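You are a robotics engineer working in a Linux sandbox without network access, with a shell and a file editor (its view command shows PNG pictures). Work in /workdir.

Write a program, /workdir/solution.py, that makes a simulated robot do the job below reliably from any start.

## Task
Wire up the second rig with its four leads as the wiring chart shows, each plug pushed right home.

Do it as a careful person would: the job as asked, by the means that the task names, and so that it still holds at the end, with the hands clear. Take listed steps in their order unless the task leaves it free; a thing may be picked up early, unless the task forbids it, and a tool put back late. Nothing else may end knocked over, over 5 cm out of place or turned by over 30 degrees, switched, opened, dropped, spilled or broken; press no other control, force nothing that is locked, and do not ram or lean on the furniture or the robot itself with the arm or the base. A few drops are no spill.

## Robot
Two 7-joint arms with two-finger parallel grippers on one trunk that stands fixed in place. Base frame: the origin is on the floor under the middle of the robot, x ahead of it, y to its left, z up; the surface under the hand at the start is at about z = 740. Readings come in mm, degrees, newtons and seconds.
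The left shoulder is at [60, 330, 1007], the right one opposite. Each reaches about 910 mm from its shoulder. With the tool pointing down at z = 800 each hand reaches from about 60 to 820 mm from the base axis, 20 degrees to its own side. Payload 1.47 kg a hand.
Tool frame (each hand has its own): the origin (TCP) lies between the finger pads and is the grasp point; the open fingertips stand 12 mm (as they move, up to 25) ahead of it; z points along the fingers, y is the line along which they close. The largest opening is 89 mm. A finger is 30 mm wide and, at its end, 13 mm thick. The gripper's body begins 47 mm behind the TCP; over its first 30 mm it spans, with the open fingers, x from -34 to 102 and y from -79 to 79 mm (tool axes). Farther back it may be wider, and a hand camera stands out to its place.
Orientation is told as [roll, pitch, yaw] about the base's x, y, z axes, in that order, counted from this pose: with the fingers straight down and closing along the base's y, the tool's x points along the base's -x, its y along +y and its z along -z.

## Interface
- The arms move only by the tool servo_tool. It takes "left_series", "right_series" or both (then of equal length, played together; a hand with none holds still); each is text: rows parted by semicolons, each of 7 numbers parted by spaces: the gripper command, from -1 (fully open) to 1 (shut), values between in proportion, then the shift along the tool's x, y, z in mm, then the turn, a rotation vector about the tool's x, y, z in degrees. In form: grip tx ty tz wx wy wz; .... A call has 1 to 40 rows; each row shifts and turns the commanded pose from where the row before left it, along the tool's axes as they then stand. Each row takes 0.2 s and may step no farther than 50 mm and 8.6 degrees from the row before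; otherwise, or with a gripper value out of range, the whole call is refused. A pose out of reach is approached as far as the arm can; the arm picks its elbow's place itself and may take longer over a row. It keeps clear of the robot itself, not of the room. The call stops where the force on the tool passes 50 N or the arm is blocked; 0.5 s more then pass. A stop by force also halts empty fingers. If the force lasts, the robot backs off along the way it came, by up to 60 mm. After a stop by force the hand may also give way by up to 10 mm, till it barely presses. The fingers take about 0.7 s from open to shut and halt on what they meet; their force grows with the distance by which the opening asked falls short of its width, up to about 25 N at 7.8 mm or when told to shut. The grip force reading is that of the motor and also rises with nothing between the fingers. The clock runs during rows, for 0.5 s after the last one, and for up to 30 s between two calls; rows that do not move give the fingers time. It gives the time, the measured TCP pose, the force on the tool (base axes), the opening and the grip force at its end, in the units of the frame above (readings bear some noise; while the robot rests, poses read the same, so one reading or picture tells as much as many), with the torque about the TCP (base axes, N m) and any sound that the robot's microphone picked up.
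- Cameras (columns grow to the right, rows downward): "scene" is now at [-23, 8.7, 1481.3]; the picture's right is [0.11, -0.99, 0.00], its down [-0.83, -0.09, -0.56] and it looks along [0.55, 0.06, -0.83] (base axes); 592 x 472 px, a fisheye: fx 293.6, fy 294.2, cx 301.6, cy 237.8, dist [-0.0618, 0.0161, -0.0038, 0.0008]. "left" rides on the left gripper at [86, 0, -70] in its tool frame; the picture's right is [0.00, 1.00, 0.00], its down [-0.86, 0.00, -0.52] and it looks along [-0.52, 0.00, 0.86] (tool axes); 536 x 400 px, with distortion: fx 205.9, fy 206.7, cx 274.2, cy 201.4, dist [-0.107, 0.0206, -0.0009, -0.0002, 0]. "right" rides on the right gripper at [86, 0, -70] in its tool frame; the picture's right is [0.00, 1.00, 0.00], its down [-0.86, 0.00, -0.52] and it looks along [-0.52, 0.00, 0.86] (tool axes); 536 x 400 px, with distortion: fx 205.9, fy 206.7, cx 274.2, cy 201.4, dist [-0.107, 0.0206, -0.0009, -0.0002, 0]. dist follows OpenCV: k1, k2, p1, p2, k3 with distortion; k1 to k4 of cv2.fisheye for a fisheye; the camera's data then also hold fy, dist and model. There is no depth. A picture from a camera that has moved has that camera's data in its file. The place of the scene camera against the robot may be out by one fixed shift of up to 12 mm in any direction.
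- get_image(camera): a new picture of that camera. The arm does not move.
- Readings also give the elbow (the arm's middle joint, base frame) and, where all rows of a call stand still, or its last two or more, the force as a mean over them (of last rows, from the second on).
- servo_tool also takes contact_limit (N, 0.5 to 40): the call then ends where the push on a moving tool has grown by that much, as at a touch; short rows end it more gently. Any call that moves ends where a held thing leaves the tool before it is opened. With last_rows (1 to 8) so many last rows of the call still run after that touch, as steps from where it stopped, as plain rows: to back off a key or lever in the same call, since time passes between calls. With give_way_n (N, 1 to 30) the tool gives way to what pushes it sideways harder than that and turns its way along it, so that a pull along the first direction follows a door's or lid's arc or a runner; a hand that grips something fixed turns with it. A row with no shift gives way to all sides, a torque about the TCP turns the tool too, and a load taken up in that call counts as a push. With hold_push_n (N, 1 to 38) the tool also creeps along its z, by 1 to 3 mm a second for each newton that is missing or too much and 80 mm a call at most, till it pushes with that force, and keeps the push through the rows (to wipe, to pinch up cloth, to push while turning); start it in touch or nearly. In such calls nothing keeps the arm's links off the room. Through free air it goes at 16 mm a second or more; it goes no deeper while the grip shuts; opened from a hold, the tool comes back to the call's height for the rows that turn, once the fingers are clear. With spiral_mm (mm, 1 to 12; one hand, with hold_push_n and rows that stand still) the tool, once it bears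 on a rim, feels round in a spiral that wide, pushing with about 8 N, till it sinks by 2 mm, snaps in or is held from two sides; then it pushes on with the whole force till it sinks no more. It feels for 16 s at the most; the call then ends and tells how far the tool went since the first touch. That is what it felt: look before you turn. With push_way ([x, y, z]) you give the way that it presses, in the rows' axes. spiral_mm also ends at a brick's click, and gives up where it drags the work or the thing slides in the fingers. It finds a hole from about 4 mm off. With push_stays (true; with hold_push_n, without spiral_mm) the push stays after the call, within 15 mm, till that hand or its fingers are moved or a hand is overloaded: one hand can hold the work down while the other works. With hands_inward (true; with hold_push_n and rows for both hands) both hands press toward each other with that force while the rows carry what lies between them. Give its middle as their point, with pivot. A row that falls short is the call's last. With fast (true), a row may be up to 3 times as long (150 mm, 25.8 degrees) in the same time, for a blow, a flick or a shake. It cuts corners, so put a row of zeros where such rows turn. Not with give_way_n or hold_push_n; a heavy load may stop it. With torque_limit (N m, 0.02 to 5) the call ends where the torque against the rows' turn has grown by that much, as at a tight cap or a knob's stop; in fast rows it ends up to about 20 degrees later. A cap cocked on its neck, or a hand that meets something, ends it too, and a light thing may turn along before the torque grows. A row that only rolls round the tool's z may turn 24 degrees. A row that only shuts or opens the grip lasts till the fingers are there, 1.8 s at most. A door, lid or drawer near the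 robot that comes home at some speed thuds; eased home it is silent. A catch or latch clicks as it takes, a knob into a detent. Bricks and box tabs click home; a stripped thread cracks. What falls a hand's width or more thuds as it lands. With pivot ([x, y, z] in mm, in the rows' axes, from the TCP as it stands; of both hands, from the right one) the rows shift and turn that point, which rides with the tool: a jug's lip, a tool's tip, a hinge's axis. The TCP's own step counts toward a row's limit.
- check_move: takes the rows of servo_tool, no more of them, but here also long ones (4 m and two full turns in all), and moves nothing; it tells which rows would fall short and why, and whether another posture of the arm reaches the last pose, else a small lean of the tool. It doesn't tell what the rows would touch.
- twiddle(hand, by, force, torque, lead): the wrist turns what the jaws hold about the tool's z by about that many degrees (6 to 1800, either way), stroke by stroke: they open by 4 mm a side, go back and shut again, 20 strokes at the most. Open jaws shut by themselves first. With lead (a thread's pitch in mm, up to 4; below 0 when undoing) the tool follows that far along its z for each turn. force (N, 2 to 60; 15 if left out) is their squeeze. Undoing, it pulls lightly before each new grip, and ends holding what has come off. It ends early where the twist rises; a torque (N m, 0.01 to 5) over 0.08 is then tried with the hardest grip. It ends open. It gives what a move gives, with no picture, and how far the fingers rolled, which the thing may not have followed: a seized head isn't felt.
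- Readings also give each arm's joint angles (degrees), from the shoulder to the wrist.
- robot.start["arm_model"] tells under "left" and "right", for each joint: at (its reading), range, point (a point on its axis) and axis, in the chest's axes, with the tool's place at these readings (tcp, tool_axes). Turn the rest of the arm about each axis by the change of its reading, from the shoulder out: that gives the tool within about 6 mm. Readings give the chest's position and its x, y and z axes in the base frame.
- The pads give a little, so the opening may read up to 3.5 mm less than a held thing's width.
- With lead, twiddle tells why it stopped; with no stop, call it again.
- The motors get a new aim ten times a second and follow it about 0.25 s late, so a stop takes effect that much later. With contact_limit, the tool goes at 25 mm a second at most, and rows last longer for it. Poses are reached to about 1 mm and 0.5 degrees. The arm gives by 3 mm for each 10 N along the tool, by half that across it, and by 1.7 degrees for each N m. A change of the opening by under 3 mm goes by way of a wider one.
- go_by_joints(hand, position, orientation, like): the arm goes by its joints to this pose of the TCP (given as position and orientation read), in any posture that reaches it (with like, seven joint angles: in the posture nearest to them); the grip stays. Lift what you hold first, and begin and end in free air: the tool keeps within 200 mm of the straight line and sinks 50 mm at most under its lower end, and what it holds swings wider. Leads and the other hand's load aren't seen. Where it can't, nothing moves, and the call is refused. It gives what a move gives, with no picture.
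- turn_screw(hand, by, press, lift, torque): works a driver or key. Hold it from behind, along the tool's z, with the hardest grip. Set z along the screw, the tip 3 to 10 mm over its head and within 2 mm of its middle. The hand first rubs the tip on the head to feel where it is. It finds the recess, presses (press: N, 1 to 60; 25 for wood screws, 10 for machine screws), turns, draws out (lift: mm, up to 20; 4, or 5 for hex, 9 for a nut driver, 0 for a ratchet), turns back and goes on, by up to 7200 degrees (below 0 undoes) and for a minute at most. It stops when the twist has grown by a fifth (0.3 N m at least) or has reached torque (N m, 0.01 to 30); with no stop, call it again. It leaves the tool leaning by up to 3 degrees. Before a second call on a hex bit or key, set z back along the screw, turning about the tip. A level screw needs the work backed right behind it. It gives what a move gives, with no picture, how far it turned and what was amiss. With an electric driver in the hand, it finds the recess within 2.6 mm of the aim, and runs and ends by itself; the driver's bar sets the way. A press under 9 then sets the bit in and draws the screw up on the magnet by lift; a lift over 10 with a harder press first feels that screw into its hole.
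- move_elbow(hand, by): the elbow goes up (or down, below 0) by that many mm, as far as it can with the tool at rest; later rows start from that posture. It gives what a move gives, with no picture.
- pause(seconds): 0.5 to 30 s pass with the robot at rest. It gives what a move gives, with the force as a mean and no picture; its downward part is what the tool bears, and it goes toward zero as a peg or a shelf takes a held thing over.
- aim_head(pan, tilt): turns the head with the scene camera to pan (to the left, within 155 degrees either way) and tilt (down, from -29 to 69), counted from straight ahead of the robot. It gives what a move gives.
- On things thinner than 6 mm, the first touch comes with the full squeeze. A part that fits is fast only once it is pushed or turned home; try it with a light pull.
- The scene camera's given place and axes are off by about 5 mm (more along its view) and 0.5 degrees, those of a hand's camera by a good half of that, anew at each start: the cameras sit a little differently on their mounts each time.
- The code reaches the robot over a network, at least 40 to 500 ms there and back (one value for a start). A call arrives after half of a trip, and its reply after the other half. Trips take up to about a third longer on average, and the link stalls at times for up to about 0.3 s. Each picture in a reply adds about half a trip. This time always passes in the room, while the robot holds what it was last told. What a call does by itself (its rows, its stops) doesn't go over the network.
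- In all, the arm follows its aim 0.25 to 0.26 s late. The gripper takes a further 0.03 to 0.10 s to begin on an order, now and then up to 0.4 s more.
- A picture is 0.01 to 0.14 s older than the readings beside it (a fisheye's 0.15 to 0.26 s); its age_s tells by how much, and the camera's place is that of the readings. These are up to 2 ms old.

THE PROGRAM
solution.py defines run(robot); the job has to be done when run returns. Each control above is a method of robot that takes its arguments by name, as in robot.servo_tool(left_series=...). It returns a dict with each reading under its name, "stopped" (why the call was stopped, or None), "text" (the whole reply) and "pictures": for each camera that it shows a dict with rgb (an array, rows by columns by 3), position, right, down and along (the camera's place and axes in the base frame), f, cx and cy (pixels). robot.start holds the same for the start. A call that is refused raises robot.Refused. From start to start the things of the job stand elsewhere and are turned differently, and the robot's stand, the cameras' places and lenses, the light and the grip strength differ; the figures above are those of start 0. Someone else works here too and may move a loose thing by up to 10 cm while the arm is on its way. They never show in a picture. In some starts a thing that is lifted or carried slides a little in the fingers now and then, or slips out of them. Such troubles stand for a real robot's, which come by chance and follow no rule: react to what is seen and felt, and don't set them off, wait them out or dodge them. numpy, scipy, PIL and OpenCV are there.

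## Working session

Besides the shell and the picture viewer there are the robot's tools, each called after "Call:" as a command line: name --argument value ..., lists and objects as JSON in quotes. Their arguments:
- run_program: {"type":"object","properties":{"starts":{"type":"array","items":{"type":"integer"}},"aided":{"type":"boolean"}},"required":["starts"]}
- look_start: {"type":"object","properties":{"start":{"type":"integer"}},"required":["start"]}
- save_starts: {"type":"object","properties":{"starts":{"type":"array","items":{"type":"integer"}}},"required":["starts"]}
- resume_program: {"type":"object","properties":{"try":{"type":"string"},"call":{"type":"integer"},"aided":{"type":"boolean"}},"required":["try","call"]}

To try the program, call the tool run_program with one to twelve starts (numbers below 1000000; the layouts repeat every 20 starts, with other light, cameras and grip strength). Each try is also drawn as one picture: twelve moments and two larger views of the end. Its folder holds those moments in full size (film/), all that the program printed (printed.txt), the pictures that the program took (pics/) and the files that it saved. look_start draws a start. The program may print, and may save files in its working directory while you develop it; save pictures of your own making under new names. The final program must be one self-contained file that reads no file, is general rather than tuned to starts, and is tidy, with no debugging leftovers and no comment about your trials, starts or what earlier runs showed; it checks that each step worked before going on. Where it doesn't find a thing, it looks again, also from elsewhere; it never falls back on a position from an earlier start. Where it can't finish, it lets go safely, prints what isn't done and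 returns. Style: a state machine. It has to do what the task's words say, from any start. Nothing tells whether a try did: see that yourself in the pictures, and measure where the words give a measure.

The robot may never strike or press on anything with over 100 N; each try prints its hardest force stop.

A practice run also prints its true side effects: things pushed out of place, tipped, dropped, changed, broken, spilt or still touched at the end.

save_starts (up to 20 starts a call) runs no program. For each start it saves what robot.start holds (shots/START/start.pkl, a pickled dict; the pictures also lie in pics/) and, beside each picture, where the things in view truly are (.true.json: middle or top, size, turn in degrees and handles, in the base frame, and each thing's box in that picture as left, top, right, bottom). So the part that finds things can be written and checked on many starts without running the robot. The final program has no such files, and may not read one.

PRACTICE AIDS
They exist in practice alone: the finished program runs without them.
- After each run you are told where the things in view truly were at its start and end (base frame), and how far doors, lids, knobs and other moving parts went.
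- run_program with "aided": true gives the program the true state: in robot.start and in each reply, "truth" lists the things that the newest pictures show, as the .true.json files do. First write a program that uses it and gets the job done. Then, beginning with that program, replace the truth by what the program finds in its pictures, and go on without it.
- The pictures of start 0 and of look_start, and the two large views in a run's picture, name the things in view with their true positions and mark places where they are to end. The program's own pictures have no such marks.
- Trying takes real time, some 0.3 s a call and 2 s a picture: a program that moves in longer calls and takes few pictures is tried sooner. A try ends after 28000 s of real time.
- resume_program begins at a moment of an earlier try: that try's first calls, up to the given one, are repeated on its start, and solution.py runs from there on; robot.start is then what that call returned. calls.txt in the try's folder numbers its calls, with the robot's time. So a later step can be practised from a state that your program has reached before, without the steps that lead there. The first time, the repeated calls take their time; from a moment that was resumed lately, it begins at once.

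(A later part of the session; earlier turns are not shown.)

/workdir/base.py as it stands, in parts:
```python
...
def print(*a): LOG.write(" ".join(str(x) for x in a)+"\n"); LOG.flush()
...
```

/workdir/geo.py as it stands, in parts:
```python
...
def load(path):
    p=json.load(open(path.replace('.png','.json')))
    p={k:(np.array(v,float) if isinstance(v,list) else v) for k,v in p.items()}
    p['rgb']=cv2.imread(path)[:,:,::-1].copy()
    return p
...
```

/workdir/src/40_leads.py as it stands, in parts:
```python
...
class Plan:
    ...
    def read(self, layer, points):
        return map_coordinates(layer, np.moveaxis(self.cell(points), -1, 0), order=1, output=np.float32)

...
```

```bash
cd /workdir && cat src/70_job.py src/90_dev.py
```

```text
# ----------------------------------------------------------------------------------------- the job

# Where the left hand looks from; the right hand mirrors it.
# For the rig: x, y, z and pitch.
SEARCH_POSES = [(470, 180, 1020, -15), (400, 260, 1080, -15), (360, 130, 1060, -5)]
# For the sockets: the place along the front that is looked at, yaw, pitch, roll and distance.
SURVEY_POSES = [(150, 0, -30, 0, 200), (50, 0, -25, 22, 185), (150, 32, -25, 0, 175),
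                (150, 0, -5, 0, 190), (150, -32, -25, 0, 175), (215, 0, -25, -22, 185)]
# For the table: before the front, along it and over the table.
TABLE_POSES = [(125, 145, 230), (215, 230, 200), (90, 250, 170), (200, 125, 170), (80, 125, 160)]
# For the plugs in their sockets: along the front.
SOCKET_VANTAGES = [315, 225, 135, 45]
REST_POSE = (190, 400, 230)
OPENING_POSE = (400, 380, 1050)
CAMERA = np.array([86.0, 0, -70])
TRAVEL_HEIGHT, CLEAR_HEIGHT = 105, 220


def nearer_hand(place):
    return "left" if place[1] > 0 else "right"


class Job:
    """The state machine: each state is a method that does one step and returns the next state."""

    def __init__(self, robot):
        self.arms, self.rig, self.surveyed = Arms(robot), None, False
        self.seated, self.askew, self.doubt = set(), {}, False
        # By socket: how often its plug was picked up, was lost since it was last shifted, and was pressed again.
        self.tries, self.misses, self.presses = Counter(), Counter(), Counter()
        self.plans, self.vantages, self.rounds = [], 0, 0
        self.move = self.pickup = self.in_hand = None

    def run(self):
        state = self.prepare
        while state:
            try:
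                state = state()
            except Setback as setback:
                print(f"Setback: {setback}.")
                state = self.recover

    # Finding the rig

    def prepare(self):
        """Brings both arms into their working posture, high over the table."""
        for hand in sorted(HANDS, key=lambda hand: -abs(self.arms.pose(hand)[0][1])):
            with suppress(Setback):
                self.arms.untwist(hand, np.multiply(OPENING_POSE, [1, HANDS[hand], 1]))
        return self.locate

    def locate(self):
        """Looks for the row of boxes, from other places too if it does not show."""
        views = []
        for x, y, z, pitch in SEARCH_POSES:
            for hand, side in HANDS.items():
                self.arms.go(hand, np.array([x, side * y, z], float), attitude(0, pitch))
                views.append(self.arms.look(hand))
            self.rig = find_rig(views[-2:]) or find_rig(views)
            if self.rig:
                return self.survey
        raise Setback("the rig was not found")

    def survey(self):
        """Measures the sockets and the cameras' seats from several sides with each hand."""
        views = []
        for hand, side in HANDS.items():
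            self.rest_other(hand)
            for along, yaw, pitch, roll, distance in SURVEY_POSES:
                tool = attitude(self.rig.yaw + side * yaw, pitch, side * roll)
                to_target = CAMERA + distance * np.array([-0.48, 0, 0.88])
                self.arms.go(hand, self.rig.place(0, side * along, SOCKET_HEIGHT) - tool @ to_target, tool)
                views.append((hand, self.arms.look(hand)))
                if len(views) == 1:
                    self.rig, _ = measure_rig(self.rig, views, dict(self.arms.seats), 20)
        for slack in (8, 3):
            self.rig, support = measure_rig(self.rig, views, self.arms.seats, slack)
        if min(support[socket] for socket in COLOURS) < 2:
            raise Setback("not every socket was seen")
        self.surveyed = True
        return self.inspect

    # Deciding

    def inspect(self):
        """Maps the table afresh; the sockets are examined when all are filled or a plug may have come loose."""
        self.rounds += 1
        self.plans, self.vantages, self.move = [], 0, None
        if self.rounds > MOST_ROUNDS:
            return self.finish
        if self.doubt or self.arms.heard("pop") or len(self.seated) == len(COLOURS):
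            return self.examine
        self.look_at_table()
        return self.choose if all(map(self.occupied, self.seated)) else self.examine

    def examine(self):
        """Looks down on every socket from close by, to tell which hold a plug and whether that is right home."""
        plans = []
        for hand, side in HANDS.items():
            self.arms.set_opening(hand, 89)
            for along in SOCKET_VANTAGES:
                self.travel(hand, self.rig.place(-25, side * along, TRAVEL_HEIGHT), self.rig.yaw)
                plans.append(Plan(self.arms.look(hand), self.rig, SOCKET_HEIGHT, reach=200))
        self.arms.forget("pop")
        seatings = {socket: measure_seating(plans, self.rig, socket) for socket in COLOURS}
        self.seated, self.doubt = {socket for socket in COLOURS if seatings[socket]}, False
        # A plug that has been pressed again needs a plainer fault to be pressed once more.
        self.askew = {socket: seatings[socket] for socket in sorted(self.seated)
                      if seatings[socket].fault > min(1 + self.presses[socket] / 2, 2)}
        if self.askew:
            return self.regrip
        if len(self.seated) == len(COLOURS):
            return self.finish
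        self.plans, self.vantages = [], 0
        self.look_at_table()
        return self.choose

    def choose(self):
        """Picks the next move; its plug is looked at closely before it is gripped."""
        for move in Planner(self.rig, self.plans, self.loose_plugs(), self.tries, self.misses).moves():
            self.rest_other(move.hand)
            if self.arms.reaches(move.hand, self.route(move)):
                self.move = move
                return self.grip if nearest(self.plans, move.plug).distance(move.plug) < 205 else self.peer
        if self.vantages == len(TABLE_POSES):
            self.rounds, self.doubt = self.rounds + 10, True
            return self.inspect
        self.look_at_table()
        return self.choose

    def peer(self):
        """Looks at the chosen plug from close by."""
        move = self.move
        self.travel(move.hand, self.close_up_position(move), move.tool_yaw)
        self.plans.append(Plan(self.arms.look(move.hand), self.rig, reach=200))
        seen = self.plans[-1].fit(move.plug, [0])
        if len(self.plans) > 24 or (seen.score < LEAST_MATCH and move.plug.score > 0.7):
            raise Setback(f"the {move.plug.colour} plug is not where it was seen")
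        return self.choose

    # Handling a plug

    def grip(self):
        """Lowers the fingers about the plug or its cable, and shuts them."""
        arms, move = self.arms, self.move
        hand, grip, tool = move.hand, move.grip, attitude(move.tool_yaw)
        position = self.grip_position(move)
        self.tries[move.socket] += 1
        arms.set_opening(hand, grip.opening)
        self.travel(hand, position + 44 * UP, move.tool_yaw)
        for height in (38, 33):
            arms.go(hand, position + height * UP, tool, 60)
        if arms.feel(hand, -30 * UP, 4):
            raise Setback("the fingers came down on something")
        for height in (1.5, 0):
            arms.go(hand, position + height * UP, tool, 60)
        arms.work_fingers(hand, 0)
        self.pickup = arms.pose(hand)
        if move.spot:
            if grip.width > CABLE_WIDTH and arms.opening(hand) < 1:
                raise Setback(f"the fingers missed the {move.plug.colour} plug")
            return self.shift
        position, tool = self.pickup
        axis = move.plug.centre * [1, 1, 0] + (self.rig.table + move.plug.shape.height / 2) * UP
        self.in_hand = (axis - position) @ tool * [1, 0, 1]
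        return self.carry

    def shift(self):
        """Moves the plug to its clear spot, low over the table, and lets go."""
        arms, move = self.arms, self.move
        position, tool = self.spot_pose(move)
        arms.move(move.hand, self.shift_path(move), 80, contact_limit=MOST_TENSION)
        arms.feel(move.hand, position + 1.5 * UP - arms.aim[move.hand][0], 3)
        self.let_go(move.hand)
        self.misses[move.socket] = 0
        return self.inspect

    def carry(self):
        """Brings the plug before its socket, over the other leads, and checks that it has not slid."""
        before = self.look_at_held()
        self.arms.move(self.move.hand, self.carry_path(self.move), 100, contact_limit=MOST_TENSION)
        likeness = cv2.matchTemplate(self.look_at_held(), before[40:-40], cv2.TM_CCOEFF_NORMED).ravel()
        if likeness.max() > likeness[35:46].max() + 0.1:
            raise Setback(f"the {self.move.plug.colour} plug slid in the fingers")
        return self.insert

    def insert(self):
        """Leads the tip into the socket, feeling for the hole if it meets the rim."""
        arms, rig, hand, shape = self.arms, self.rig, self.move.hand, self.move.plug.shape
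        arms.forget("snap")
        arms.creep(hand, self.home() - (shape.tip + 3) * rig.inward, attitude(rig.yaw), 14 * rig.inward)
        for force, options in ((PUSH / 2, {}), (PUSH - 4, {"spiral_mm": 5})):
            arms.push(hand, rig.inward, force, **options)
            if arms.heard("snap") or self.gap() < shape.tip - 3.5:
                return self.press
        raise Setback(f"the plug did not enter {self.move.socket}")

    def press(self):
        """Pushes the plug home, where it should snap in."""
        arms, hand, socket = self.arms, self.move.hand, self.move.socket
        arms.push(hand, self.rig.inward, PUSH + 2 * min(self.presses[socket], 3))
        self.seated.add(socket)
        self.askew.pop(socket, None)
        self.doubt |= not arms.heard("snap")
        self.let_go(hand)
        return self.regrip if self.askew else self.inspect

    def regrip(self):
        """Takes hold of a plug that is in its socket but not right home, and sets it square."""
        arms, rig = self.arms, self.rig
        socket, seating = min(self.askew.items(), key=lambda item: self.presses[item[0]])
        self.presses[socket] += 1
        self.doubt = True
        shape, hand = SHAPES[COLOURS[socket]], nearer_hand(rig.sockets[socket])
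        # The hand never leans toward the boxes, neither as it grips nor when the plug is level.
        lean, level = attitude(rig.yaw, min(seating.pitch, 0)), attitude(rig.yaw, -max(seating.pitch, 0))
        hold = [-GRIP_BEHIND_FRONT - 1, 0, fingertip(shape.width) - 6]
        over, lined_up, square = (replace(seating, **change).place(rig, socket, hold)
                                  for change in ({}, {"yaw": 0}, {"yaw": 0, "pitch": 0}))
        grip = Grip(over, rig.yaw, shape.width + abs(seating.yaw) / 2, 0)
        self.move = Move(hand, Plug(COLOURS[socket], over, rig.yaw), socket, grip, rig.yaw, 0)
        arms.set_opening(hand, grip.opening)
        self.travel(hand, over + 45 * UP - 10 * rig.inward, rig.yaw)
        for height in (26, 20):
            arms.go(hand, over + height * UP - 2 * rig.inward, lean, 60)
        if arms.feel(hand, -20 * UP, 3):
            raise Setback("the fingers came down on something")
        arms.go(hand, lined_up, lean, 20)
        arms.work_fingers(hand, 0)
        self.check_width()
        arms.go(hand, square, level, 20)
        return self.press

    def recover(self):
        """Puts down whatever is held, gets the hands clear and starts over."""
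        self.rounds += 1
        if self.move:
            self.misses[self.move.socket] += 1
        try:
            if self.pickup:
                self.put_down(self.move.hand)
            elif self.move:
                self.let_go(self.move.hand)
        except Setback as setback:
            print(f"Setback: {setback}.")
            self.arms.work_fingers(self.move.hand, 35)
        self.move = self.pickup = None
        if self.rounds > (MOST_ROUNDS if self.surveyed else 3):
            return self.finish
        return self.withdraw if self.surveyed else self.prepare

    def withdraw(self):
        for hand in self.hands_inner_first():
            self.rest(hand)
        return self.inspect

    def finish(self):
        """Takes the hands away and tells what is not done."""
        for hand in self.hands_inner_first() if self.rig else ():
            with suppress(Setback):
                self.rest(hand)
        missing = [f"{colour} lead in {socket}" for socket, colour in COLOURS.items()
                   if socket not in self.seated or socket in self.askew]
        print(f"Not done: {', '.join(missing)}." if missing else "All four leads are plugged in.")

    # Looking

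    def look_at_table(self):
        """Adds both hands' views from the next vantage."""
        before, along, height = TABLE_POSES[self.vantages]
        self.vantages += 1
        for hand in self.hands_inner_first():
            self.arms.set_opening(hand, 89)
            if self.arms.twisted(hand):
                self.rest(hand)
            self.arms.move(hand, self.path(hand, self.rig.place(before, HANDS[hand] * along, height), self.rig.yaw))
        self.plans += [Plan(self.arms.look(hand), self.rig) for hand in HANDS]

    def close_up_position(self, move):
        return move.plug.point(25) * [1, 1, 0] + (self.rig.table + TRAVEL_HEIGHT) * UP

    def occupied(self, socket):
        """Whether a plug of the right colour seems to stand straight out of a socket."""
        plug = Plug(COLOURS[socket], self.rig.sockets[socket] - 25 * self.rig.inward, self.rig.yaw)
        plan = nearest(self.plans, plug)
        return plan.read(plan.inks[plug.colour], plug.point(np.arange(-12, 5))).mean() > 0.5

    def loose_plugs(self):
        """The plugs on the table, by socket; a lead's left plug is for its left socket."""
        pairs = {}
        for colour, sockets in CHART.items():
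            taken = [self.rig.sockets[socket] for socket in sockets if socket in self.seated]
            free = [socket for socket in sockets if socket not in self.seated]
            plugs = [plug for plug in find_plugs(self.plans, colour)
                     if not any(self.hides(plug, place) for place in taken)] if free else []
            plugs = sorted(plugs[:len(free)], key=lambda plug: -self.rig.along(plug.centre))
            if len(plugs) == len(free) or self.vantages > 1:
                pairs.update(zip(free, plugs))
        return pairs

    def hides(self, plug, socket):
        """Whether what seems to be a plug on the table is the plug in a socket, or its cable."""
        eye = nearest(self.plans, plug).eye
        raised = eye + (plug.centre - eye) * (socket[2] - eye[2]) / (plug.centre[2] - eye[2])
        return self.rig.before(raised) < 55 and abs((raised - socket) @ self.rig.left) < 9

    def look_at_held(self):
        """The edges across the top of the plug between the fingers, as the hand's camera sees them."""
        hand, plug = self.move.hand, self.move.plug
        self.check_width()
        view = self.arms.look(hand)
        top = view.tcp + view.tool @ self.in_hand + (plug.shape.height / 2 - 0.5) * UP
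        ends, sides = plug.shape.length / 2, plug.shape.width / 2 - 1.5
        strip = Sheet(top, view.tool[:, 0], (-ends - 14, ends + 20), view.tool[:, 1], (-sides, sides), 0.25)
        slopes = gaussian_filter1d(np.log(view.sample(strip.points)[0] + 20), 3, axis=0, order=1)
        return np.sqrt(np.linalg.norm(slopes, axis=-1)).astype(np.float32)

    # Feeling

    def check_width(self):
        plug = self.move.plug
        if abs(self.arms.opening(self.move.hand) - plug.shape.width) > 2:
            raise Setback(f"the fingers do not hold the {plug.colour} plug by its sides")

    def home(self):
        """Where the TCP is when the plug in the hand is home."""
        front = self.rig.sockets[self.move.socket] - self.move.plug.shape.length / 2 * self.rig.inward
        return front - attitude(self.rig.yaw) @ self.in_hand

    def gap(self):
        return (self.home() - self.arms.pose(self.move.hand)[0]) @ self.rig.inward

    # Moving

    def path(self, hand, position, yaw):
        """The way to a pose with the fingers down: up, across and down again."""
        start, tool = self.arms.aim[hand]
        level = self.rig.table + TRAVEL_HEIGHT
        first, last = (place + max(level - place[2], 0) * UP for place in (start, position))
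        halfway = attitude((self.arms.yaw(hand) + yaw) / 2)
        turning = [((first + last) / 2, halfway)] if abs(self.arms.yaw(hand) - yaw) > 120 else []
        return [(first, tool), *turning, (last, attitude(yaw)), (position, attitude(yaw))]

    def hands_inner_first(self):
        return sorted(HANDS, key=lambda hand: HANDS[hand] * self.rig.along(self.arms.pose(hand)[0]))

    def travel(self, hand, position, yaw):
        self.rest_other(hand)
        self.arms.move(hand, self.path(hand, position, yaw))

    def rest(self, hand):
        """Takes a hand out to its own side; by its joints, from high up, if the arm is twisted or stuck."""
        arms, (before, along, height) = self.arms, REST_POSE
        place = self.rig.place(before, HANDS[hand] * along, height)
        if np.linalg.norm(arms.pose(hand)[0] - place) > 20:
            with suppress(Setback):
                arms.move(hand, self.path(hand, place, self.rig.yaw))
        position, tool = arms.aim[hand]
        if arms.twisted(hand) or np.linalg.norm(position - place) > 20:
            arms.go(hand, position * [1, 1, 0] + place[2] * UP, tool)
            arms.untwist(hand, place)

    def rest_other(self, hand):
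        self.rest(next(other for other in HANDS if other != hand))

    def grip_position(self, move):
        clearance = 1 if move.grip.width == CABLE_WIDTH else 2.5
        return move.grip.centre * [1, 1, 0] + (self.rig.table + clearance + fingertip(move.grip.width)) * UP

    def lift_path(self, move, height):
        """Up from the grip, and back from the boxes far enough to turn."""
        lifted, tool = self.grip_position(move) + height * UP, attitude(move.tool_yaw)
        return [(lifted, tool), (lifted - max(65 - self.rig.before(lifted), 0) * self.rig.inward, tool)]

    def carry_path(self, move):
        path = self.lift_path(move, 42)
        staging = self.rig.sockets[move.socket] * [1, 1, 0] - 75 * self.rig.inward + path[0][0][2] * UP
        return path + [(staging, attitude(self.rig.yaw))]

    def spot_pose(self, move):
        turn = wrap(move.spot.yaw - move.plug.yaw)
        offset = Rotation.from_euler("z", turn, degrees=True).apply(self.grip_position(move) - move.plug.centre)
        return move.spot.centre + offset, attitude(move.tool_yaw + turn)

    def shift_path(self, move):
        position, tool = self.spot_pose(move)
        height = 14 if move.grip.width == CABLE_WIDTH else 40
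        return self.lift_path(move, height) + [(position + height * UP, tool)]

    def route(self, move):
        """All the poses that a move leads through."""
        route = self.path(move.hand, self.close_up_position(move), move.tool_yaw)
        route.append((self.grip_position(move), attitude(move.tool_yaw)))
        if move.spot:
            return route + self.shift_path(move)
        return route + self.carry_path(move) + [(self.rig.sockets[move.socket] + 22 * UP, attitude(self.rig.yaw))]

    def put_down(self, hand):
        position, tool = self.arms.aim[hand]
        if position[2] > self.pickup[0][2] + 5 and self.arms.opening(hand) > 0.8:
            position = position - max(90 - self.rig.before(position), 0) * self.rig.inward
            self.arms.go(hand, position, tool, 60)
            self.arms.feel(hand, (self.pickup[0][2] + 1 - position[2]) * UP, 3)
        self.let_go(hand)

    def let_go(self, hand):
        """Opens the fingers a little and draws them up; a cable that hangs on them is given slack to fall off."""
        arms, rig = self.arms, self.rig
        arms.work_fingers(hand, max(arms.opening(hand) + 10, self.move.grip.opening))
        self.pickup = None
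        position, tool = arms.pose(hand)[0], arms.aim[hand][1]
        position = position - np.clip(30 - rig.before(position), 0, 8) * rig.inward
        arms.move(hand, [(position + 4 * UP, tool), (position + 30 * UP, tool)], 100)
        for _ in range(4):
            if not arms.feel(hand, (rig.table + CLEAR_HEIGHT - arms.aim[hand][0][2]) * UP, 2.5, step=5):
                return
            pull = arms.force(hand) * [1, 1, 0]
            position = arms.aim[hand][0] + 50 * pull / max(np.linalg.norm(pull), 1)
            position[2] = max(position[2] - 40, rig.table + TRAVEL_HEIGHT)
            arms.go(hand, position, tool, 100)
            arms.work_fingers(hand, 89)


def run(robot):
    Job(robot).run()


# ---- development logging
import pickle, time, json, traceback
_log=open('log.txt','w'); _views=[]; _truth={}
def note(*a): print(*a,file=_log,flush=True)
def _f(v,n=1): return '['+' '.join(f'{x:.{n}f}' for x in np.ravel(v))+']'
def _pl(p): return f'{p.colour}{_f(p.centre[:2],0)}{p.yaw:.0f}°s{p.score:.2f}'
class Spy:
    def __init__(s,robot): s.r=robot; s.start=robot.start; s.n=0; s.pics=0; s.clock=0
    def __getattr__(s,name):
        def call(**k):
            rep=getattr(s.r,name)(**k); s.n+=1; s.clock=rep.get('clock',s.clock)
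            if name=='servo_tool':
                hs=[h for h in HANDS if h+'_series' in k]
                extra=[l for l in rep['text'].splitlines() if not l.split(':')[0].replace('left_','').replace('right_','') in ('clock','position','orientation','contact_force','wrist_torque','gripper_width','grip_force','joint angles','elbow','chest position','chest axes','head pan, tilt')]
                note(f"    #{s.n} t{s.clock:.0f}",*[f"{h[0]} {_f(rep[h+'_position'])} {_f(rep[h+'_orientation'])} F{_f(rep[h+'_contact_force'])} w{rep[h+'_gripper_width']} q{_f(rep[h+'_joint angles'],0)}" for h in hs],{a:b for a,b in k.items() if 'series' not in a} or '',' | '.join(extra)[:300])
            elif name=='go_by_joints': note(f'    #{s.n} t{s.clock:.0f} JOINTS',k['hand'],_f(rep[k['hand']+'_joint angles'],0),rep['stopped'])
            elif name=='check_move':
                if 'short' in rep['text']: note(f"    #{s.n} check",rep['text'][:160].replace('\n',' '))
            elif name=='get_image':
                s.pics+=1; s.truth=rep.get('truth')
                note(f"    #{s.n} pic {len(_views)} {k['camera']}",*([f"{t['name'][0]}{_f(t['centre'],0)}{t['yaw']+90:.0f}/{t['tilt']}" for t in s.truth if 'plug' in t['name']] if s.truth else []))
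            return rep
        return call
def _wrap(cls,name,after=None):
    f=getattr(cls,name)
    def g(self,*a,**k):
        if after is None: note(name.upper())
        r=f(self,*a,**k)
        if after: after(self,r,*a,**k)
        return r
    g.__name__=name; setattr(cls,name,g)
for _n in 'prepare withdraw locate survey inspect choose peer grip shift carry insert press examine regrip recover finish'.split(): _wrap(Job,_n)
def _keep(arms,v,hand):
    p=dict(v.picture); p['rgb']=cv2.imencode('.png',np.asarray(p['rgb']))[1]
    _views.append((hand,p,v.tcp,v.tool,v.opening,getattr(arms.robot,'truth',None),arms.robot.n))
_wrap(Arms,'look',_keep)
_wrap(Job,'loose_plugs',lambda j,r: note('  loose',*[f'{s}:{_pl(p)}' for s,p in r.items()]))
_wrap(Job,'gap',lambda j,r: note(f'  gap {r:.1f} off',_f(j.arms.pose(j.move.hand)[0]-j.home())))
_wrap(Job,'occupied',lambda j,r,s,**k: r or note('  not occupied',s,k))
_wrap(Job,'route',lambda j,r,m: note(f'  try {m.hand} {m.socket} {_pl(m.plug)} grip{_f(m.grip.centre[:2],0)} w{m.grip.width} c{m.grip.cost:.2f} tool{m.tool_yaw:.0f} cost{m.cost:.2f}',_pl(m.spot) if m.spot else ''))
_ms=measure_seating
def measure_seating(plans,rig,socket):
    m=_ms(plans,rig,socket); tr=''
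    for T in _views[-1][5] or []:
        if 'plug' in T['name'] and T['centre'][2]>756 and np.linalg.norm(np.array(T['centre'])-rig.sockets[socket])<28: tr=f"{_f(T['centre'],0)} yaw{T['yaw']+90:.0f} pitch{90-T['tilt']}"
    note('  seat',socket,m and f'gap{m.gap:.1f} yaw{m.yaw:.1f} pitch{m.pitch:.1f} fault{m.fault:.1f}',tr); return m
_Setback_init=Setback.__init__
def _si(self,m): note('  SETBACK',m); _Setback_init(self,m)
Setback.__init__=_si
def run(robot):
    spy=Spy(robot); job=Job(spy)
    try: job.run()
    except Exception: note(traceback.format_exc()); raise
    finally:
        note('END rounds',job.rounds,'clock',spy.clock,'calls',spy.n,'seated',len(job.seated))
        pickle.dump(dict(views=_views,seats=job.arms.seats,rig=job.rig and (job.rig.middle,job.rig.yaw,job.rig.sockets)),open('data.pkl','wb'))
```

```bash
cd /workdir && ls runs/022_start67 runs/022_start67/film; python3 lv.py 022_start74 238 252 220; cat mk.py; cat ed.py
```

```text
runs/022_start67:
calls.txt
data.pkl
film
film.png
log.txt
pics
printed.txt
solution.py

runs/022_start67/film:
00_0s.png
01_31s.png
02_76s.png
03_102s.png
04_132s.png
05_197s.png
06_247s.png
07_351s.png
08_436s.png
09_537s.png
10_737s.png
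11_803s.png
== runs/022_start74
#238 t512 l [578.8 -62.6 788.9] [0.1 0.1 -0.1] F[0.0 -0.5 0.0] w16.9 q[2 64 58 75 -54 70 -117]
#239 t513 l [583.6 -62.8 789.2] [0.1 0.1 0.4] F[0.4 -0.1 0.2] w16.9 q[3 64 58 73 -54 71 -118]
#240 t514 l [586.6 -63.0 789.3] [0.1 0.1 0.4] F[-1.2 0.4 0.4] w16.9 q[3 65 58 72 -54 71 -118]
#241 t515 l [589.2 -62.7 789.4] [0.1 0.1 0.4] F[0.7 0.3 0.1] w16.9 q[3 65 58 71 -54 71 -118]
#242 t517 l [594.9 -63.5 789.4] [-0.1 0.5 0.3] F[-8.7 4.2 2.5] w16.9 q[4 66 58 69 -54 72 -120] {'hold_push_n': 9.0, 'push_way': [-1.0, -0.002, -0.001]}
gap 6.5 off [-6.5 -0.6 0.3]
#243 t526 l [600.2 -60.4 790.2] [-3.6 1.7 -1.6] F[-0.3 0.0 -0.6] w17.0 q[2 66 58 70 -52 70 -124] {'hold_push_n': 14, 'push_way': [-1.0, -0.002, -0.001], 'spiral_mm': 5} the left tool went since the first touch: [5.0, 2.7
PRESS
#244 t529 l [601.2 -61.3 790.1] [-3.1 2.7 -1.6] F[-18.2 7.1 5.9] w17.5 q[3 67 58 67 -51 72 -125] {'hold_push_n': 18, 'push_way': [-1.0, -0.002, -0.001]}
#245 t531 l [601.1 -61.3 790.0] [-3.1 2.6 -1.5] F[0.0 -0.2 -0.4] w27.9 q[3 67 58 67 -51 71 -125]
#246 t533 l [594.1 -56.7 820.6] [-3.8 1.8 -1.5] F[-0.5 -0.6 0.7] w27.9 q[0 63 60 72 -49 71 -124]
SETBACK the left hand fell short of its pose
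RECOVER
#247 t534 l [594.0 -56.8 820.6] [-3.8 1.8 -1.5] F[0.3 -1.3 0.8] w37.7 q[0 63 60 72 -49 71 -124]
#248 t536 l [592.3 -56.9 850.8] [-3.8 1.7 -1.5] F[0.8 0.6 -0.3] w37.7 q[0 60 61 71 -48 74 -124]
#249 t541 l [591.4 -56.5 961.0] [-3.8 1.7 -1.5] F[0.0 -0.5 -0.5] w37.7 q[4 54 62 60 -42 86 -128] {'contact_limit': 2.5}
WITHDRAW
#250 t546 l [430.5 427.8 972.1] [0.0 -0.1 -0.1] F[0.0 0.6 0.1] w37.7 q[-110 55 116 129 -48 85 -154]
INSPECT
#251 t549 r [497.5 -117.4 969.5] [-0.1 0.1 0.2] F[0.5 0.1 -0.6] w88.8 q[-100 -6 124 113 5 64 -158]
#252 t552 l [498.1 171.3 971.5] [0.2 0.1 0.3] F[0.1 -0.4 -0.1] w88.5 q[-64 32 97 115 -34 73 -134]
# mk.py            -> solution.py with the logger
# mk.py RUN STUB   -> the same, plus a stub that starts from a run's rig
import sys,glob,pickle,numpy as np
src=''.join(open(f).read() for f in sorted(glob.glob('src/*.py')))
if len(sys.argv)>1:
    D=pickle.load(open(f'runs/{sys.argv[1]}/data.pkl','rb')); m,y,S=D['rig']
    src+=f'''
def _setup(job):
    job.rig=Rig({np.array(m).tolist()},{float(y)}); job.rig.sockets={{k:np.array(v) for k,v in { {k:v.tolist() for k,v in S.items()} }.items()}}
    job.arms.seats={{k:np.array(v) for k,v in { {k:v.tolist() for k,v in D['seats'].items()} }.items()}}; job.surveyed=True
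'''+open(sys.argv[2]).read()
open('solution.py','w').write(src); compile(src,'solution.py','exec')
def sub(path,old,new):
    s=open(path).read(); assert s.count(old)==1,(path,old[:60],s.count(old)); open(path,'w').write(s.replace(old,new))
def between(path,a,b,new):
    s=open(path).read(); i=s.index(a); j=s.index(b,i); open(path,'w').write(s[:i]+new+s[j:])
A='src/60_arms.py'; J='src/70_job.py'; P='src/50_plan.py'; H='src/10_head.py'; L='src/40_leads.py'; D='src/90_dev.py'; R='src/30_rig.py'; W='src/20_view.py'
```

View /workdir/runs/022_start67/film.png

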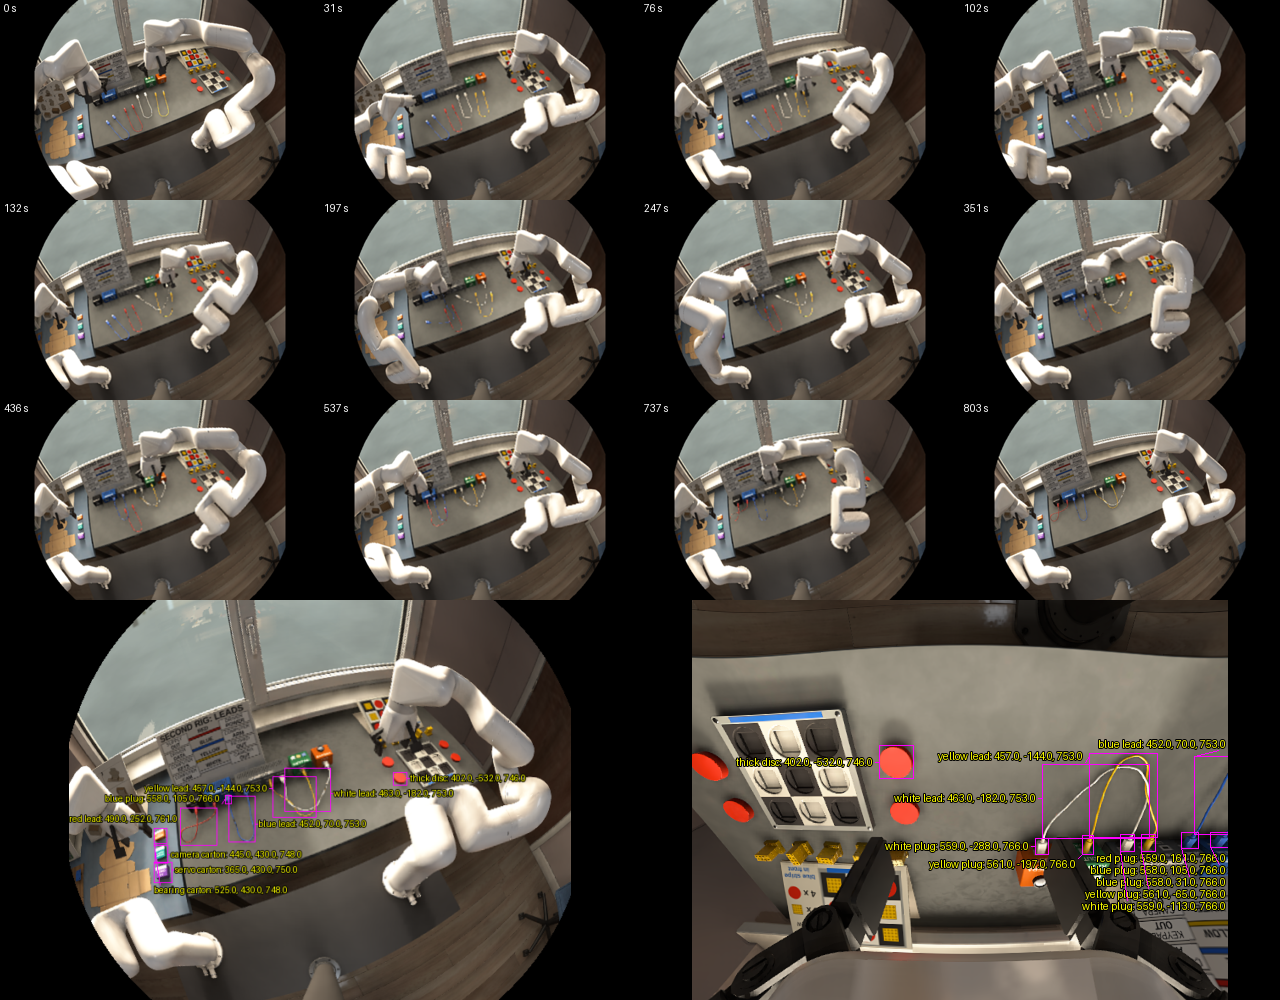

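```bash
cd /workdir && grep -n -A8 "^PRESS" runs/022_start74/log.txt | cut -c1-170 | head -60; grep -n "seat supply" runs/022_start67/log.txt; cat tops.py | head -40
```

```text
71:PRESS
72-    #58 t102 l [603.0 290.3 788.4] [0.0 0.9 0.1] F[-17.3 0.9 7.1] w12.2 q[-44 45 56 107 -46 55 -146] {'hold_push_n': 18, 'push_way': [-1.0, -0.0, 0.002]} left_mean for
73-    #59 t104 l [602.9 290.3 788.4] [0.0 0.9 0.1] F[0.3 0.5 1.1] w22.8 q[-44 45 56 107 -46 55 -146]  left_mean force: [-0.17, -0.1, -0.07] | right_mean force: [-0.15, -
74-    #60 t105 l [594.6 290.8 818.6] [-0.2 -0.1 0.1] F[-0.6 0.0 -0.2] w22.8 q[-48 41 60 110 -43 56 -148]  left joints allow a turn about the tool's z of: [40.0, -360.0]
75-    #61 t112 l [593.8 289.4 960.9] [-0.2 -0.1 0.1] F[-0.1 0.0 0.2] w22.8 q[-55 30 72 101 -30 71 -155] {'contact_limit': 2.5} left joints allow a turn about the tool's 
76-INSPECT
77-    #62 t115 l [495.9 171.0 970.2] [0.2 -0.1 0.1] F[0.5 -0.5 0.2] w88.4 q[-69 19 96 117 -21 67 -144]  left_mean force: [-0.41, 0.11, 0.13] | right_mean force: [-0.14, 
78-    #63 t118 r [497.1 -118.2 970.6] [-0.2 0.0 0.2] F[-0.2 -0.2 -0.4] w88.6 q[-50 44 96 110 -45 81 -122]  left_mean force: [0.11, -0.27, 0.15] | right_mean force: [0.49
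79-    #64 pic 19 left r[609 290 766]0/90 r[585 63 746]7/90 b[402 208 745]-7/90 b[395 149 745]-7/90 y[455 -64 748]-85/81 y[414 -82 746]267/89 w[474 9 745]23/90 w[500 -43 
--
111:PRESS
112-    #87 t161 r [603.3 -237.5 789.4] [-0.3 0.9 0.3] F[-17.1 -1.7 6.0] w16.8 q[-45 58 69 103 -60 66 -135] {'hold_push_n': 18, 'push_way': [-1.0, -0.001, -0.0]} left_mea
113-    #88 t163 r [603.2 -237.5 789.4] [-0.3 0.9 0.3] F[-0.4 0.0 0.3] w27.7 q[-45 58 69 104 -60 66 -135]  left_mean force: [-0.05, -0.07, -0.09] | right_mean force: [-0.
114-    #89 t164 r [594.5 -237.6 819.3] [0.0 -0.1 0.2] F[-0.3 -0.1 -0.2] w27.7 q[-48 54 72 106 -58 66 -135]  right joints allow a turn about the tool's z of: [340.0, -40.
115-    #90 t171 r [594.4 -236.8 961.0] [0.0 -0.1 0.2] F[0.5 0.2 -0.1] w27.7 q[-51 45 84 97 -46 81 -141] {'contact_limit': 2.5} right joints allow a turn about the tool's
116-INSPECT
117-    #91 t174 r [497.5 -117.6 970.9] [0.0 -0.1 0.2] F[-0.6 -0.7 0.1] w88.9 q[-51 39 94 110 -40 77 -125]  left_mean force: [0.06, -0.34, -0.26] | right_mean force: [-0.
118-    #92 t177 l [496.1 172.0 971.2] [-0.1 0.1 0.2] F[0.6 -0.2 1.2] w88.4 q[-69 19 96 117 -20 67 -144]  left_mean force: [0.34, 0.02, 0.04] | right_mean force: [-0.06, 
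119-    #93 pic 24 left r[609 290 766]0/90 r[586 46 746]8/89 b[402 208 745]-7/90 b[395 149 745]-7/90 y[446 -56 746]224/90 y[492 -182 748]269/86 w[481 18 745]54/90 w[609 -
--
151:PRESS
152-    #116 t218 l [602.9 80.7 789.8] [0.7 1.0 -0.2] F[-17.7 5.5 6.9] w16.8 q[-10 48 45 92 -38 58 -133] {'hold_push_n': 18, 'push_way': [-1.0, 0.003, 0.0]} left_mean for
153-    #117 t221 l [602.8 80.7 789.9] [0.7 1.0 -0.2] F[0.3 0.3 0.9] w27.9 q[-10 48 45 92 -38 58 -133]  left_mean force: [-0.14, 0.11, -0.1] | right_mean force: [0.07, 0.
154-    #118 t222 l [595.1 80.6 819.7] [0.0 0.0 -0.1] F[0.3 -0.4 0.4] w27.9 q[-12 43 47 95 -36 58 -133]  left joints allow a turn about the tool's z of: [50.0, -360.0]
155-    #119 t229 l [594.4 79.6 961.9] [0.0 0.0 -0.1] F[-0.2 0.5 0.1] w27.9 q[-14 34 53 85 -28 75 -138] {'contact_limit': 2.5} left joints allow a turn about the tool's z
156-INSPECT
157-    #120 t232 l [496.3 172.3 972.3] [0.1 -0.3 0.4] F[0.2 0.6 -0.1] w89.1 q[-46 -3 64 118 3 64 -162]  left_mean force: [-0.29, 0.14, -0.01] | right_mean force: [-0.01,
158-    #121 t235 r [498.5 -118.5 969.9] [-0.2 0.1 0.1] F[-0.2 0.3 0.3] w88.9 q[-50 40 94 110 -41 78 -124]  left_mean force: [0.14, -0.21, -0.15] | right_mean force: [0.1
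159-    #122 pic 29 left r[609 290 766]0/90 r[586 44 746]9/89 b[414 215 745]76/90 b[608 81 766]0/89 y[446 -56 746]224/90 y[492 -182 748]269/86 w[481 18 745]54/90 w[609 -2
--
191:PRESS
192-    #145 t275 l [602.3 155.2 788.9] [0.0 0.6 -0.1] F[-16.4 2.6 8.2] w16.7 q[-139 -36 154 102 21 48 -176] {'hold_push_n': 18, 'push_way': [-1.0, -0.003, -0.001]} left_
193-    #146 t278 l [602.3 155.2 789.0] [-0.1 0.6 -0.1] F[0.6 0.6 -0.1] w28.3 q[-139 -36 154 103 21 47 -176]  left_mean force: [-0.29, 0.06, 0.0] | right_mean force: [0.0
194-    #147 t279 l [594.5 154.5 819.6] [0.2 -0.2 0.3] F[0.1 -0.7 0.2] w28.3 q[-136 -31 151 105 19 49 -174]  left joints allow a turn about the tool's z of: [10.0, -360.0
195-    #148 t286 l [594.1 154.9 961.2] [0.1 -0.1 0.3] F[-1.0 -0.2 -0.7] w28.3 q[-133 -21 146 95 12 68 -170] {'contact_limit': 2.5} left joints allow a turn about the too
196-INSPECT
197-    #149 t290 l [430.6 427.8 970.1] [0.1 -0.1 0.3] F[-0.5 -0.4 0.0] w88.6 q[-131 31 125 132 -27 69 -171]  left_mean force: [-0.09, 0.05, -0.03] | right_mean force: [-
198-    #150 t293 l [496.0 170.8 971.0] [0.0 -0.1 -0.1] F[0.3 0.2 -0.1] w88.6 q[-94 3 115 118 -3 63 -158]  left_mean force: [0.03, 0.05, 0.02] | right_mean force: [-0.19,
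199-    #151 t296 r [497.3 -117.9 970.1] [0.0 -0.2 0.1] F[-0.8 0.0 -0.1] w88.9 q[-51 39 94 110 -41 77 -124]  left_mean force: [-0.02, -0.05, 0.07] | right_mean force: [0.
--
325:PRESS
326-    #244 t529 l [601.2 -61.3 790.1] [-3.1 2.7 -1.6] F[-18.2 7.1 5.9] w17.5 q[3 67 58 67 -51 72 -125] {'hold_push_n': 18, 'push_way': [-1.0, -0.002, -0.001]} left_mean
327-    #245 t531 l [601.1 -61.3 790.0] [-3.1 2.6 -1.5] F[0.0 -0.2 -0.4] w27.9 q[3 67 58 67 -51 71 -125]  left_mean force: [0.05, -0.09, -0.18] | right_mean force: [0.32,
328-    #246 t533 l [594.1 -56.7 820.6] [-3.8 1.8 -1.5] F[-0.5 -0.6 0.7] w27.9 q[0 63 60 72 -49 71 -124]  left joints allow a turn about the tool's z of: [50.0, -330.0]
329-  SETBACK the left hand fell short of its pose
330-RECOVER
331-    #247 t534 l [594.0 -56.8 820.6] [-3.8 1.8 -1.5] F[0.3 -1.3 0.8] w37.7 q[0 63 60 72 -49 71 -124]  left_mean force: [0.01, -0.12, -0.1] | right_mean force: [0.04, -
332-    #248 t536 l [592.3 -56.9 850.8] [-3.8 1.7 -1.5] F[0.8 0.6 -0.3] w37.7 q[0 60 61 71 -48 74 -124]  left joints allow a turn about the tool's z of: [50.0, -320.0]
333-    #249 t541 l [591.4 -56.5 961.0] [-3.8 1.7 -1.5] F[0.0 -0.5 -0.5] w37.7 q[4 54 62 60 -42 86 -128] {'contact_limit': 2.5} left joints allow a turn about the tool's 
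--
371:PRESS
372-    #276 t590 r [604.1 -14.7 787.6] [-0.2 1.2 0.1] F[-17.8 -4.4 5.6] w12.0 q[-124 -50 144 83 32 59 -168] {'hold_push_n': 18, 'push_way': [-1.0, -0.0, 0.001]} left_mea
373-    #277 t592 r [604.1 -14.7 787.6] [-0.3 1.2 0.1] F[0.2 -0.7 -0.6] w22.8 q[-124 -50 144 83 33 59 -168]  left_mean force: [0.14, 0.14, -0.2] | right_mean force: [-0.0
374-    #278 t594 r [595.9 -14.5 818.1] [0.0 0.1 0.0] F[1.3 -0.5 0.2] w22.8 q[-121 -46 141 86 31 60 -167]  right joints allow a turn about the tool's z of: [360.0, -20.0]
375-    #279 t600 r [595.6 -14.8 959.8] [0.0 0.1 0.0] F[0.6 0.2 0.7] w22.8 q[-121 -38 137 75 25 77 -163] {'contact_limit': 2.5} right joints allow a turn about the tool's
376-INSPECT
377-    #280 t604 r [433.2 -371.8 970.2] [0.0 0.1 0.0] F[-0.8 -1.2 -0.7] w88.7 q[-126 32 127 133 -26 70 -164]  left_mean force: [0.06, 0.52, -0.02] | right_mean force: [0
378-    #281 t608 r [497.6 -117.6 970.1] [0.0 0.1 0.1] F[0.0 0.4 0.0] w88.7 q[-101 -6 125 113 5 64 -158]  left_mean force: [-0.28, 0.05, 0.06] | right_mean force: [0.16, 
379-    #282 t611 l [496.7 171.3 970.6] [-0.2 0.0 0.0] F[1.5 0.2 -0.5] w88.5 q[-65 33 98 116 -34 73 -134]  left_mean force: [-0.03, -0.56, 0.03] | right_mean force: [0.25
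--
528:  seat supply OUT gap0.5 yaw-0.4 pitch-0.2 fault0.1 [559 240 766] yaw181 pitch0
569:  seat supply OUT gap0.6 yaw-0.3 pitch0.4 fault0.1 [559 240 766] yaw181 pitch0
from tl import *
def tops(d,out,cols=3,scale=0.8,sel=None):
    rig,V=loadrun(d); ims=[]
    for i in range(14,len(V)-1):
        if V[i].tcp[2]>960 and V[i+1].tcp[2]>960 and V[i+1].n==V[i].n+1:
            sh=Sheet(rig.place(0,0,6),-rig.inward,(-15,290),-rig.left,(-350,350),1/scale)
            c,seen=mosaic(V[i:i+2],sh); c=np.clip(c*130/np.median(c[seen]),0,255).astype(np.uint8)
            cv2.putText(c,f'#{V[i].n}',(3,c.shape[0]-5),0,.5,(255,255,0),1); ims.append(c)
    if sel: ims=ims[sel]
    ims+=[ims[0]*0]*(-len(ims)%cols)
    save(out,np.vstack([np.hstack(ims[k:k+cols]) for k in range(0,len(ims),cols)]))
if __name__=='__main__': tops(sys.argv[1],'v/tops.png',sel=eval('np.s_['+sys.argv[2]+']') if len(sys.argv)>2 else None)
```

```bash
cd /workdir && ls shots | tr '\n' ' '; ls v | head -80 | tr '\n' ' '; ls runs | tr '\n' ' '
```

```text
0 1 10 11 12 13 14 15 16 17 18 19 2 3 4 5 6 7 8 9 a.png all.png b.png c.png faces.png finals.pkl held.png inks.png lay.png m0.png m1.png tops.png tops2.png 002_start5 003_start0 004_start0 005_start0 006_start1 006_start10 006_start2 006_start3 006_start4 006_start5 006_start6 006_start7 006_start8 006_start9 007_start0 008_start0 008_start11 008_start14 008_start16 008_start24 008_start25 009_start0 010_start1 010_start10 010_start11 010_start14 010_start5 010_start8 011_start1 012_start0 013_start0 014_start0 015_start1 015_start13 015_start8 015_start9 016_start13 016_start2 016_start3 016_start4 016_start6 016_start8 017_start43 017_start44 017_start46 017_start47 017_start52 017_start53 017_start55 017_start56 018_start43 019_start43 020_start43 021_start40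 021_start41 021_start45 021_start49 021_start50 021_start57 021_start58 021_start59 022_start63 022_start67 022_start69 022_start73 022_start74 022_start76 022_start78 022_start79 
```

```bash
cd /workdir && python3 - <<'E'
import re,glob,collections
for f in sorted(glob.glob('runs/0*/log.txt')):
    s=open(f).read(); c=collections.Counter()
    for m in re.finditer(r' ([bw])\[(\d+) (-?\d+) (\d+)\](-?\d+)/(\d+)',s):
        col,x,y,z,yaw,t=m.groups(); 
        if int(z)>=765 and int(t)>85 and 150<abs(int(yaw))<210: c[col,x,y,z,yaw]+=1
        if 747<int(z)<751 and int(t)>87: c['side?',col,x,y,z,yaw]+=1
    if c: print(f,dict(c))
E
cat shots/0/pics/*left*.true.json | python3 -c "
import sys,json
d=json.load(sys.stdin)
for t in d if isinstance(d,list) else d.get('things',d): print(t)" | cut -c1-260 | head -30
```

```text
{'name': 'red lead', 'centre': [373.0, 129.0, 743.0], 'corners': [[304.0, 122.0, 742.0], [451.0, 82.0, 746.0], [464.0, 140.0, 746.0], [314.0, 162.0, 742.0]], 'top_z': 746.0, 'box': [206, 68, 247, 161]}
{'name': 'red plug', 'centre': [485.0, 136.0, 746.0], 'size': [12.0, 12.0, 46.0], 'yaw': -102.0, 'tilt': 90, 'foot_top_z': [740.0, 752.0], 'box': [231, 159, 238, 180]}
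{'name': 'red plug', 'centre': [473.0, 77.0, 746.0], 'size': [12.0, 12.0, 46.0], 'yaw': -102.0, 'tilt': 90, 'foot_top_z': [740.0, 752.0], 'box': [203, 155, 209, 175]}
{'name': 'blue lead', 'centre': [382.0, 228.0, 742.0], 'corners': [[313.0, 219.0, 742.0], [462.0, 184.0, 745.0], [472.0, 243.0, 745.0], [319.0, 257.0, 742.0]], 'top_z': 745.0, 'box': [256, 73, 302, 164]}
{'name': 'blue plug', 'centre': [494.0, 239.0, 745.0], 'size': [17.0, 10.0, 45.0], 'yaw': -100.0, 'tilt': 90, 'foot_top_z': [740.0, 750.0], 'box': [279, 163, 289, 184]}
{'name': 'blue plug', 'centre': [483.0, 180.0, 745.0], 'size': [17.0, 10.0, 45.0], 'yaw': -100.0, 'tilt': 90, 'foot_top_z': [740.0, 750.0], 'box': [250, 159, 261, 179]}
{'name': 'yellow lead', 'centre': [428.0, -238.0, 743.0], 'corners': [[361.0, -251.0, 742.0], [387.0, -289.0, 742.0], [517.0, -218.0, 746.0], [485.0, -167.0, 746.0]], 'top_z': 746.0, 'box': [31, 112, 104, 186]}
{'name': 'yellow plug', 'centre': [505.0, -155.0, 746.0], 'size': [12.0, 12.0, 50.0], 'yaw': -58.0, 'tilt': 90, 'foot_top_z': [740.0, 752.0], 'box': [101, 172, 119, 190]}
{'name': 'yellow plug', 'centre': [537.0, -206.0, 746.0], 'size': [12.0, 12.0, 50.0], 'yaw': -58.0, 'tilt': 90, 'foot_top_z': [740.0, 752.0], 'box': [87, 184, 105, 201]}
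{'name': 'white lead', 'centre': [350.0, -3.0, 742.0], 'corners': [[279.0, -10.0, 742.0], [431.0, -45.0, 745.0], [439.0, 15.0, 745.0], [291.0, 30.0, 742.0]], 'top_z': 745.0, 'box': [133, 55, 179, 151]}
{'name': 'white plug', 'centre': [461.0, 11.0, 745.0], 'size': [17.0, 10.0, 45.0], 'yaw': -98.0, 'tilt': 90, 'foot_top_z': [740.0, 750.0], 'box': [169, 149, 180, 171]}
{'name': 'white plug', 'centre': [452.0, -48.0, 745.0], 'size': [17.0, 10.0, 45.0], 'yaw': -98.0, 'tilt': 90, 'foot_top_z': [740.0, 750.0], 'box': [140, 145, 153, 167]}
{'name': 'servo carton', 'centre': [365.0, 480.0, 750.0], 'size': [56.0, 42.0, 21.0], 'yaw': -93.0, 'tilt': 0, 'foot_top_z': [740.0, 761.0], 'box': [392, 99, 434, 127]}
{'name': 'camera carton', 'centre': [445.0, 480.0, 748.0], 'size': [46.0, 46.0, 16.0], 'yaw': -90.0, 'tilt': 0, 'foot_top_z': [740.0, 756.0], 'box': [385, 141, 417, 166]}
{'name': 'bearing carton', 'centre': [525.0, 480.0, 748.0], 'size': [50.0, 36.0, 16.0], 'yaw': -86.0, 'tilt': 0, 'foot_top_z': [740.0, 756.0], 'box': [376, 178, 404, 197]}
```

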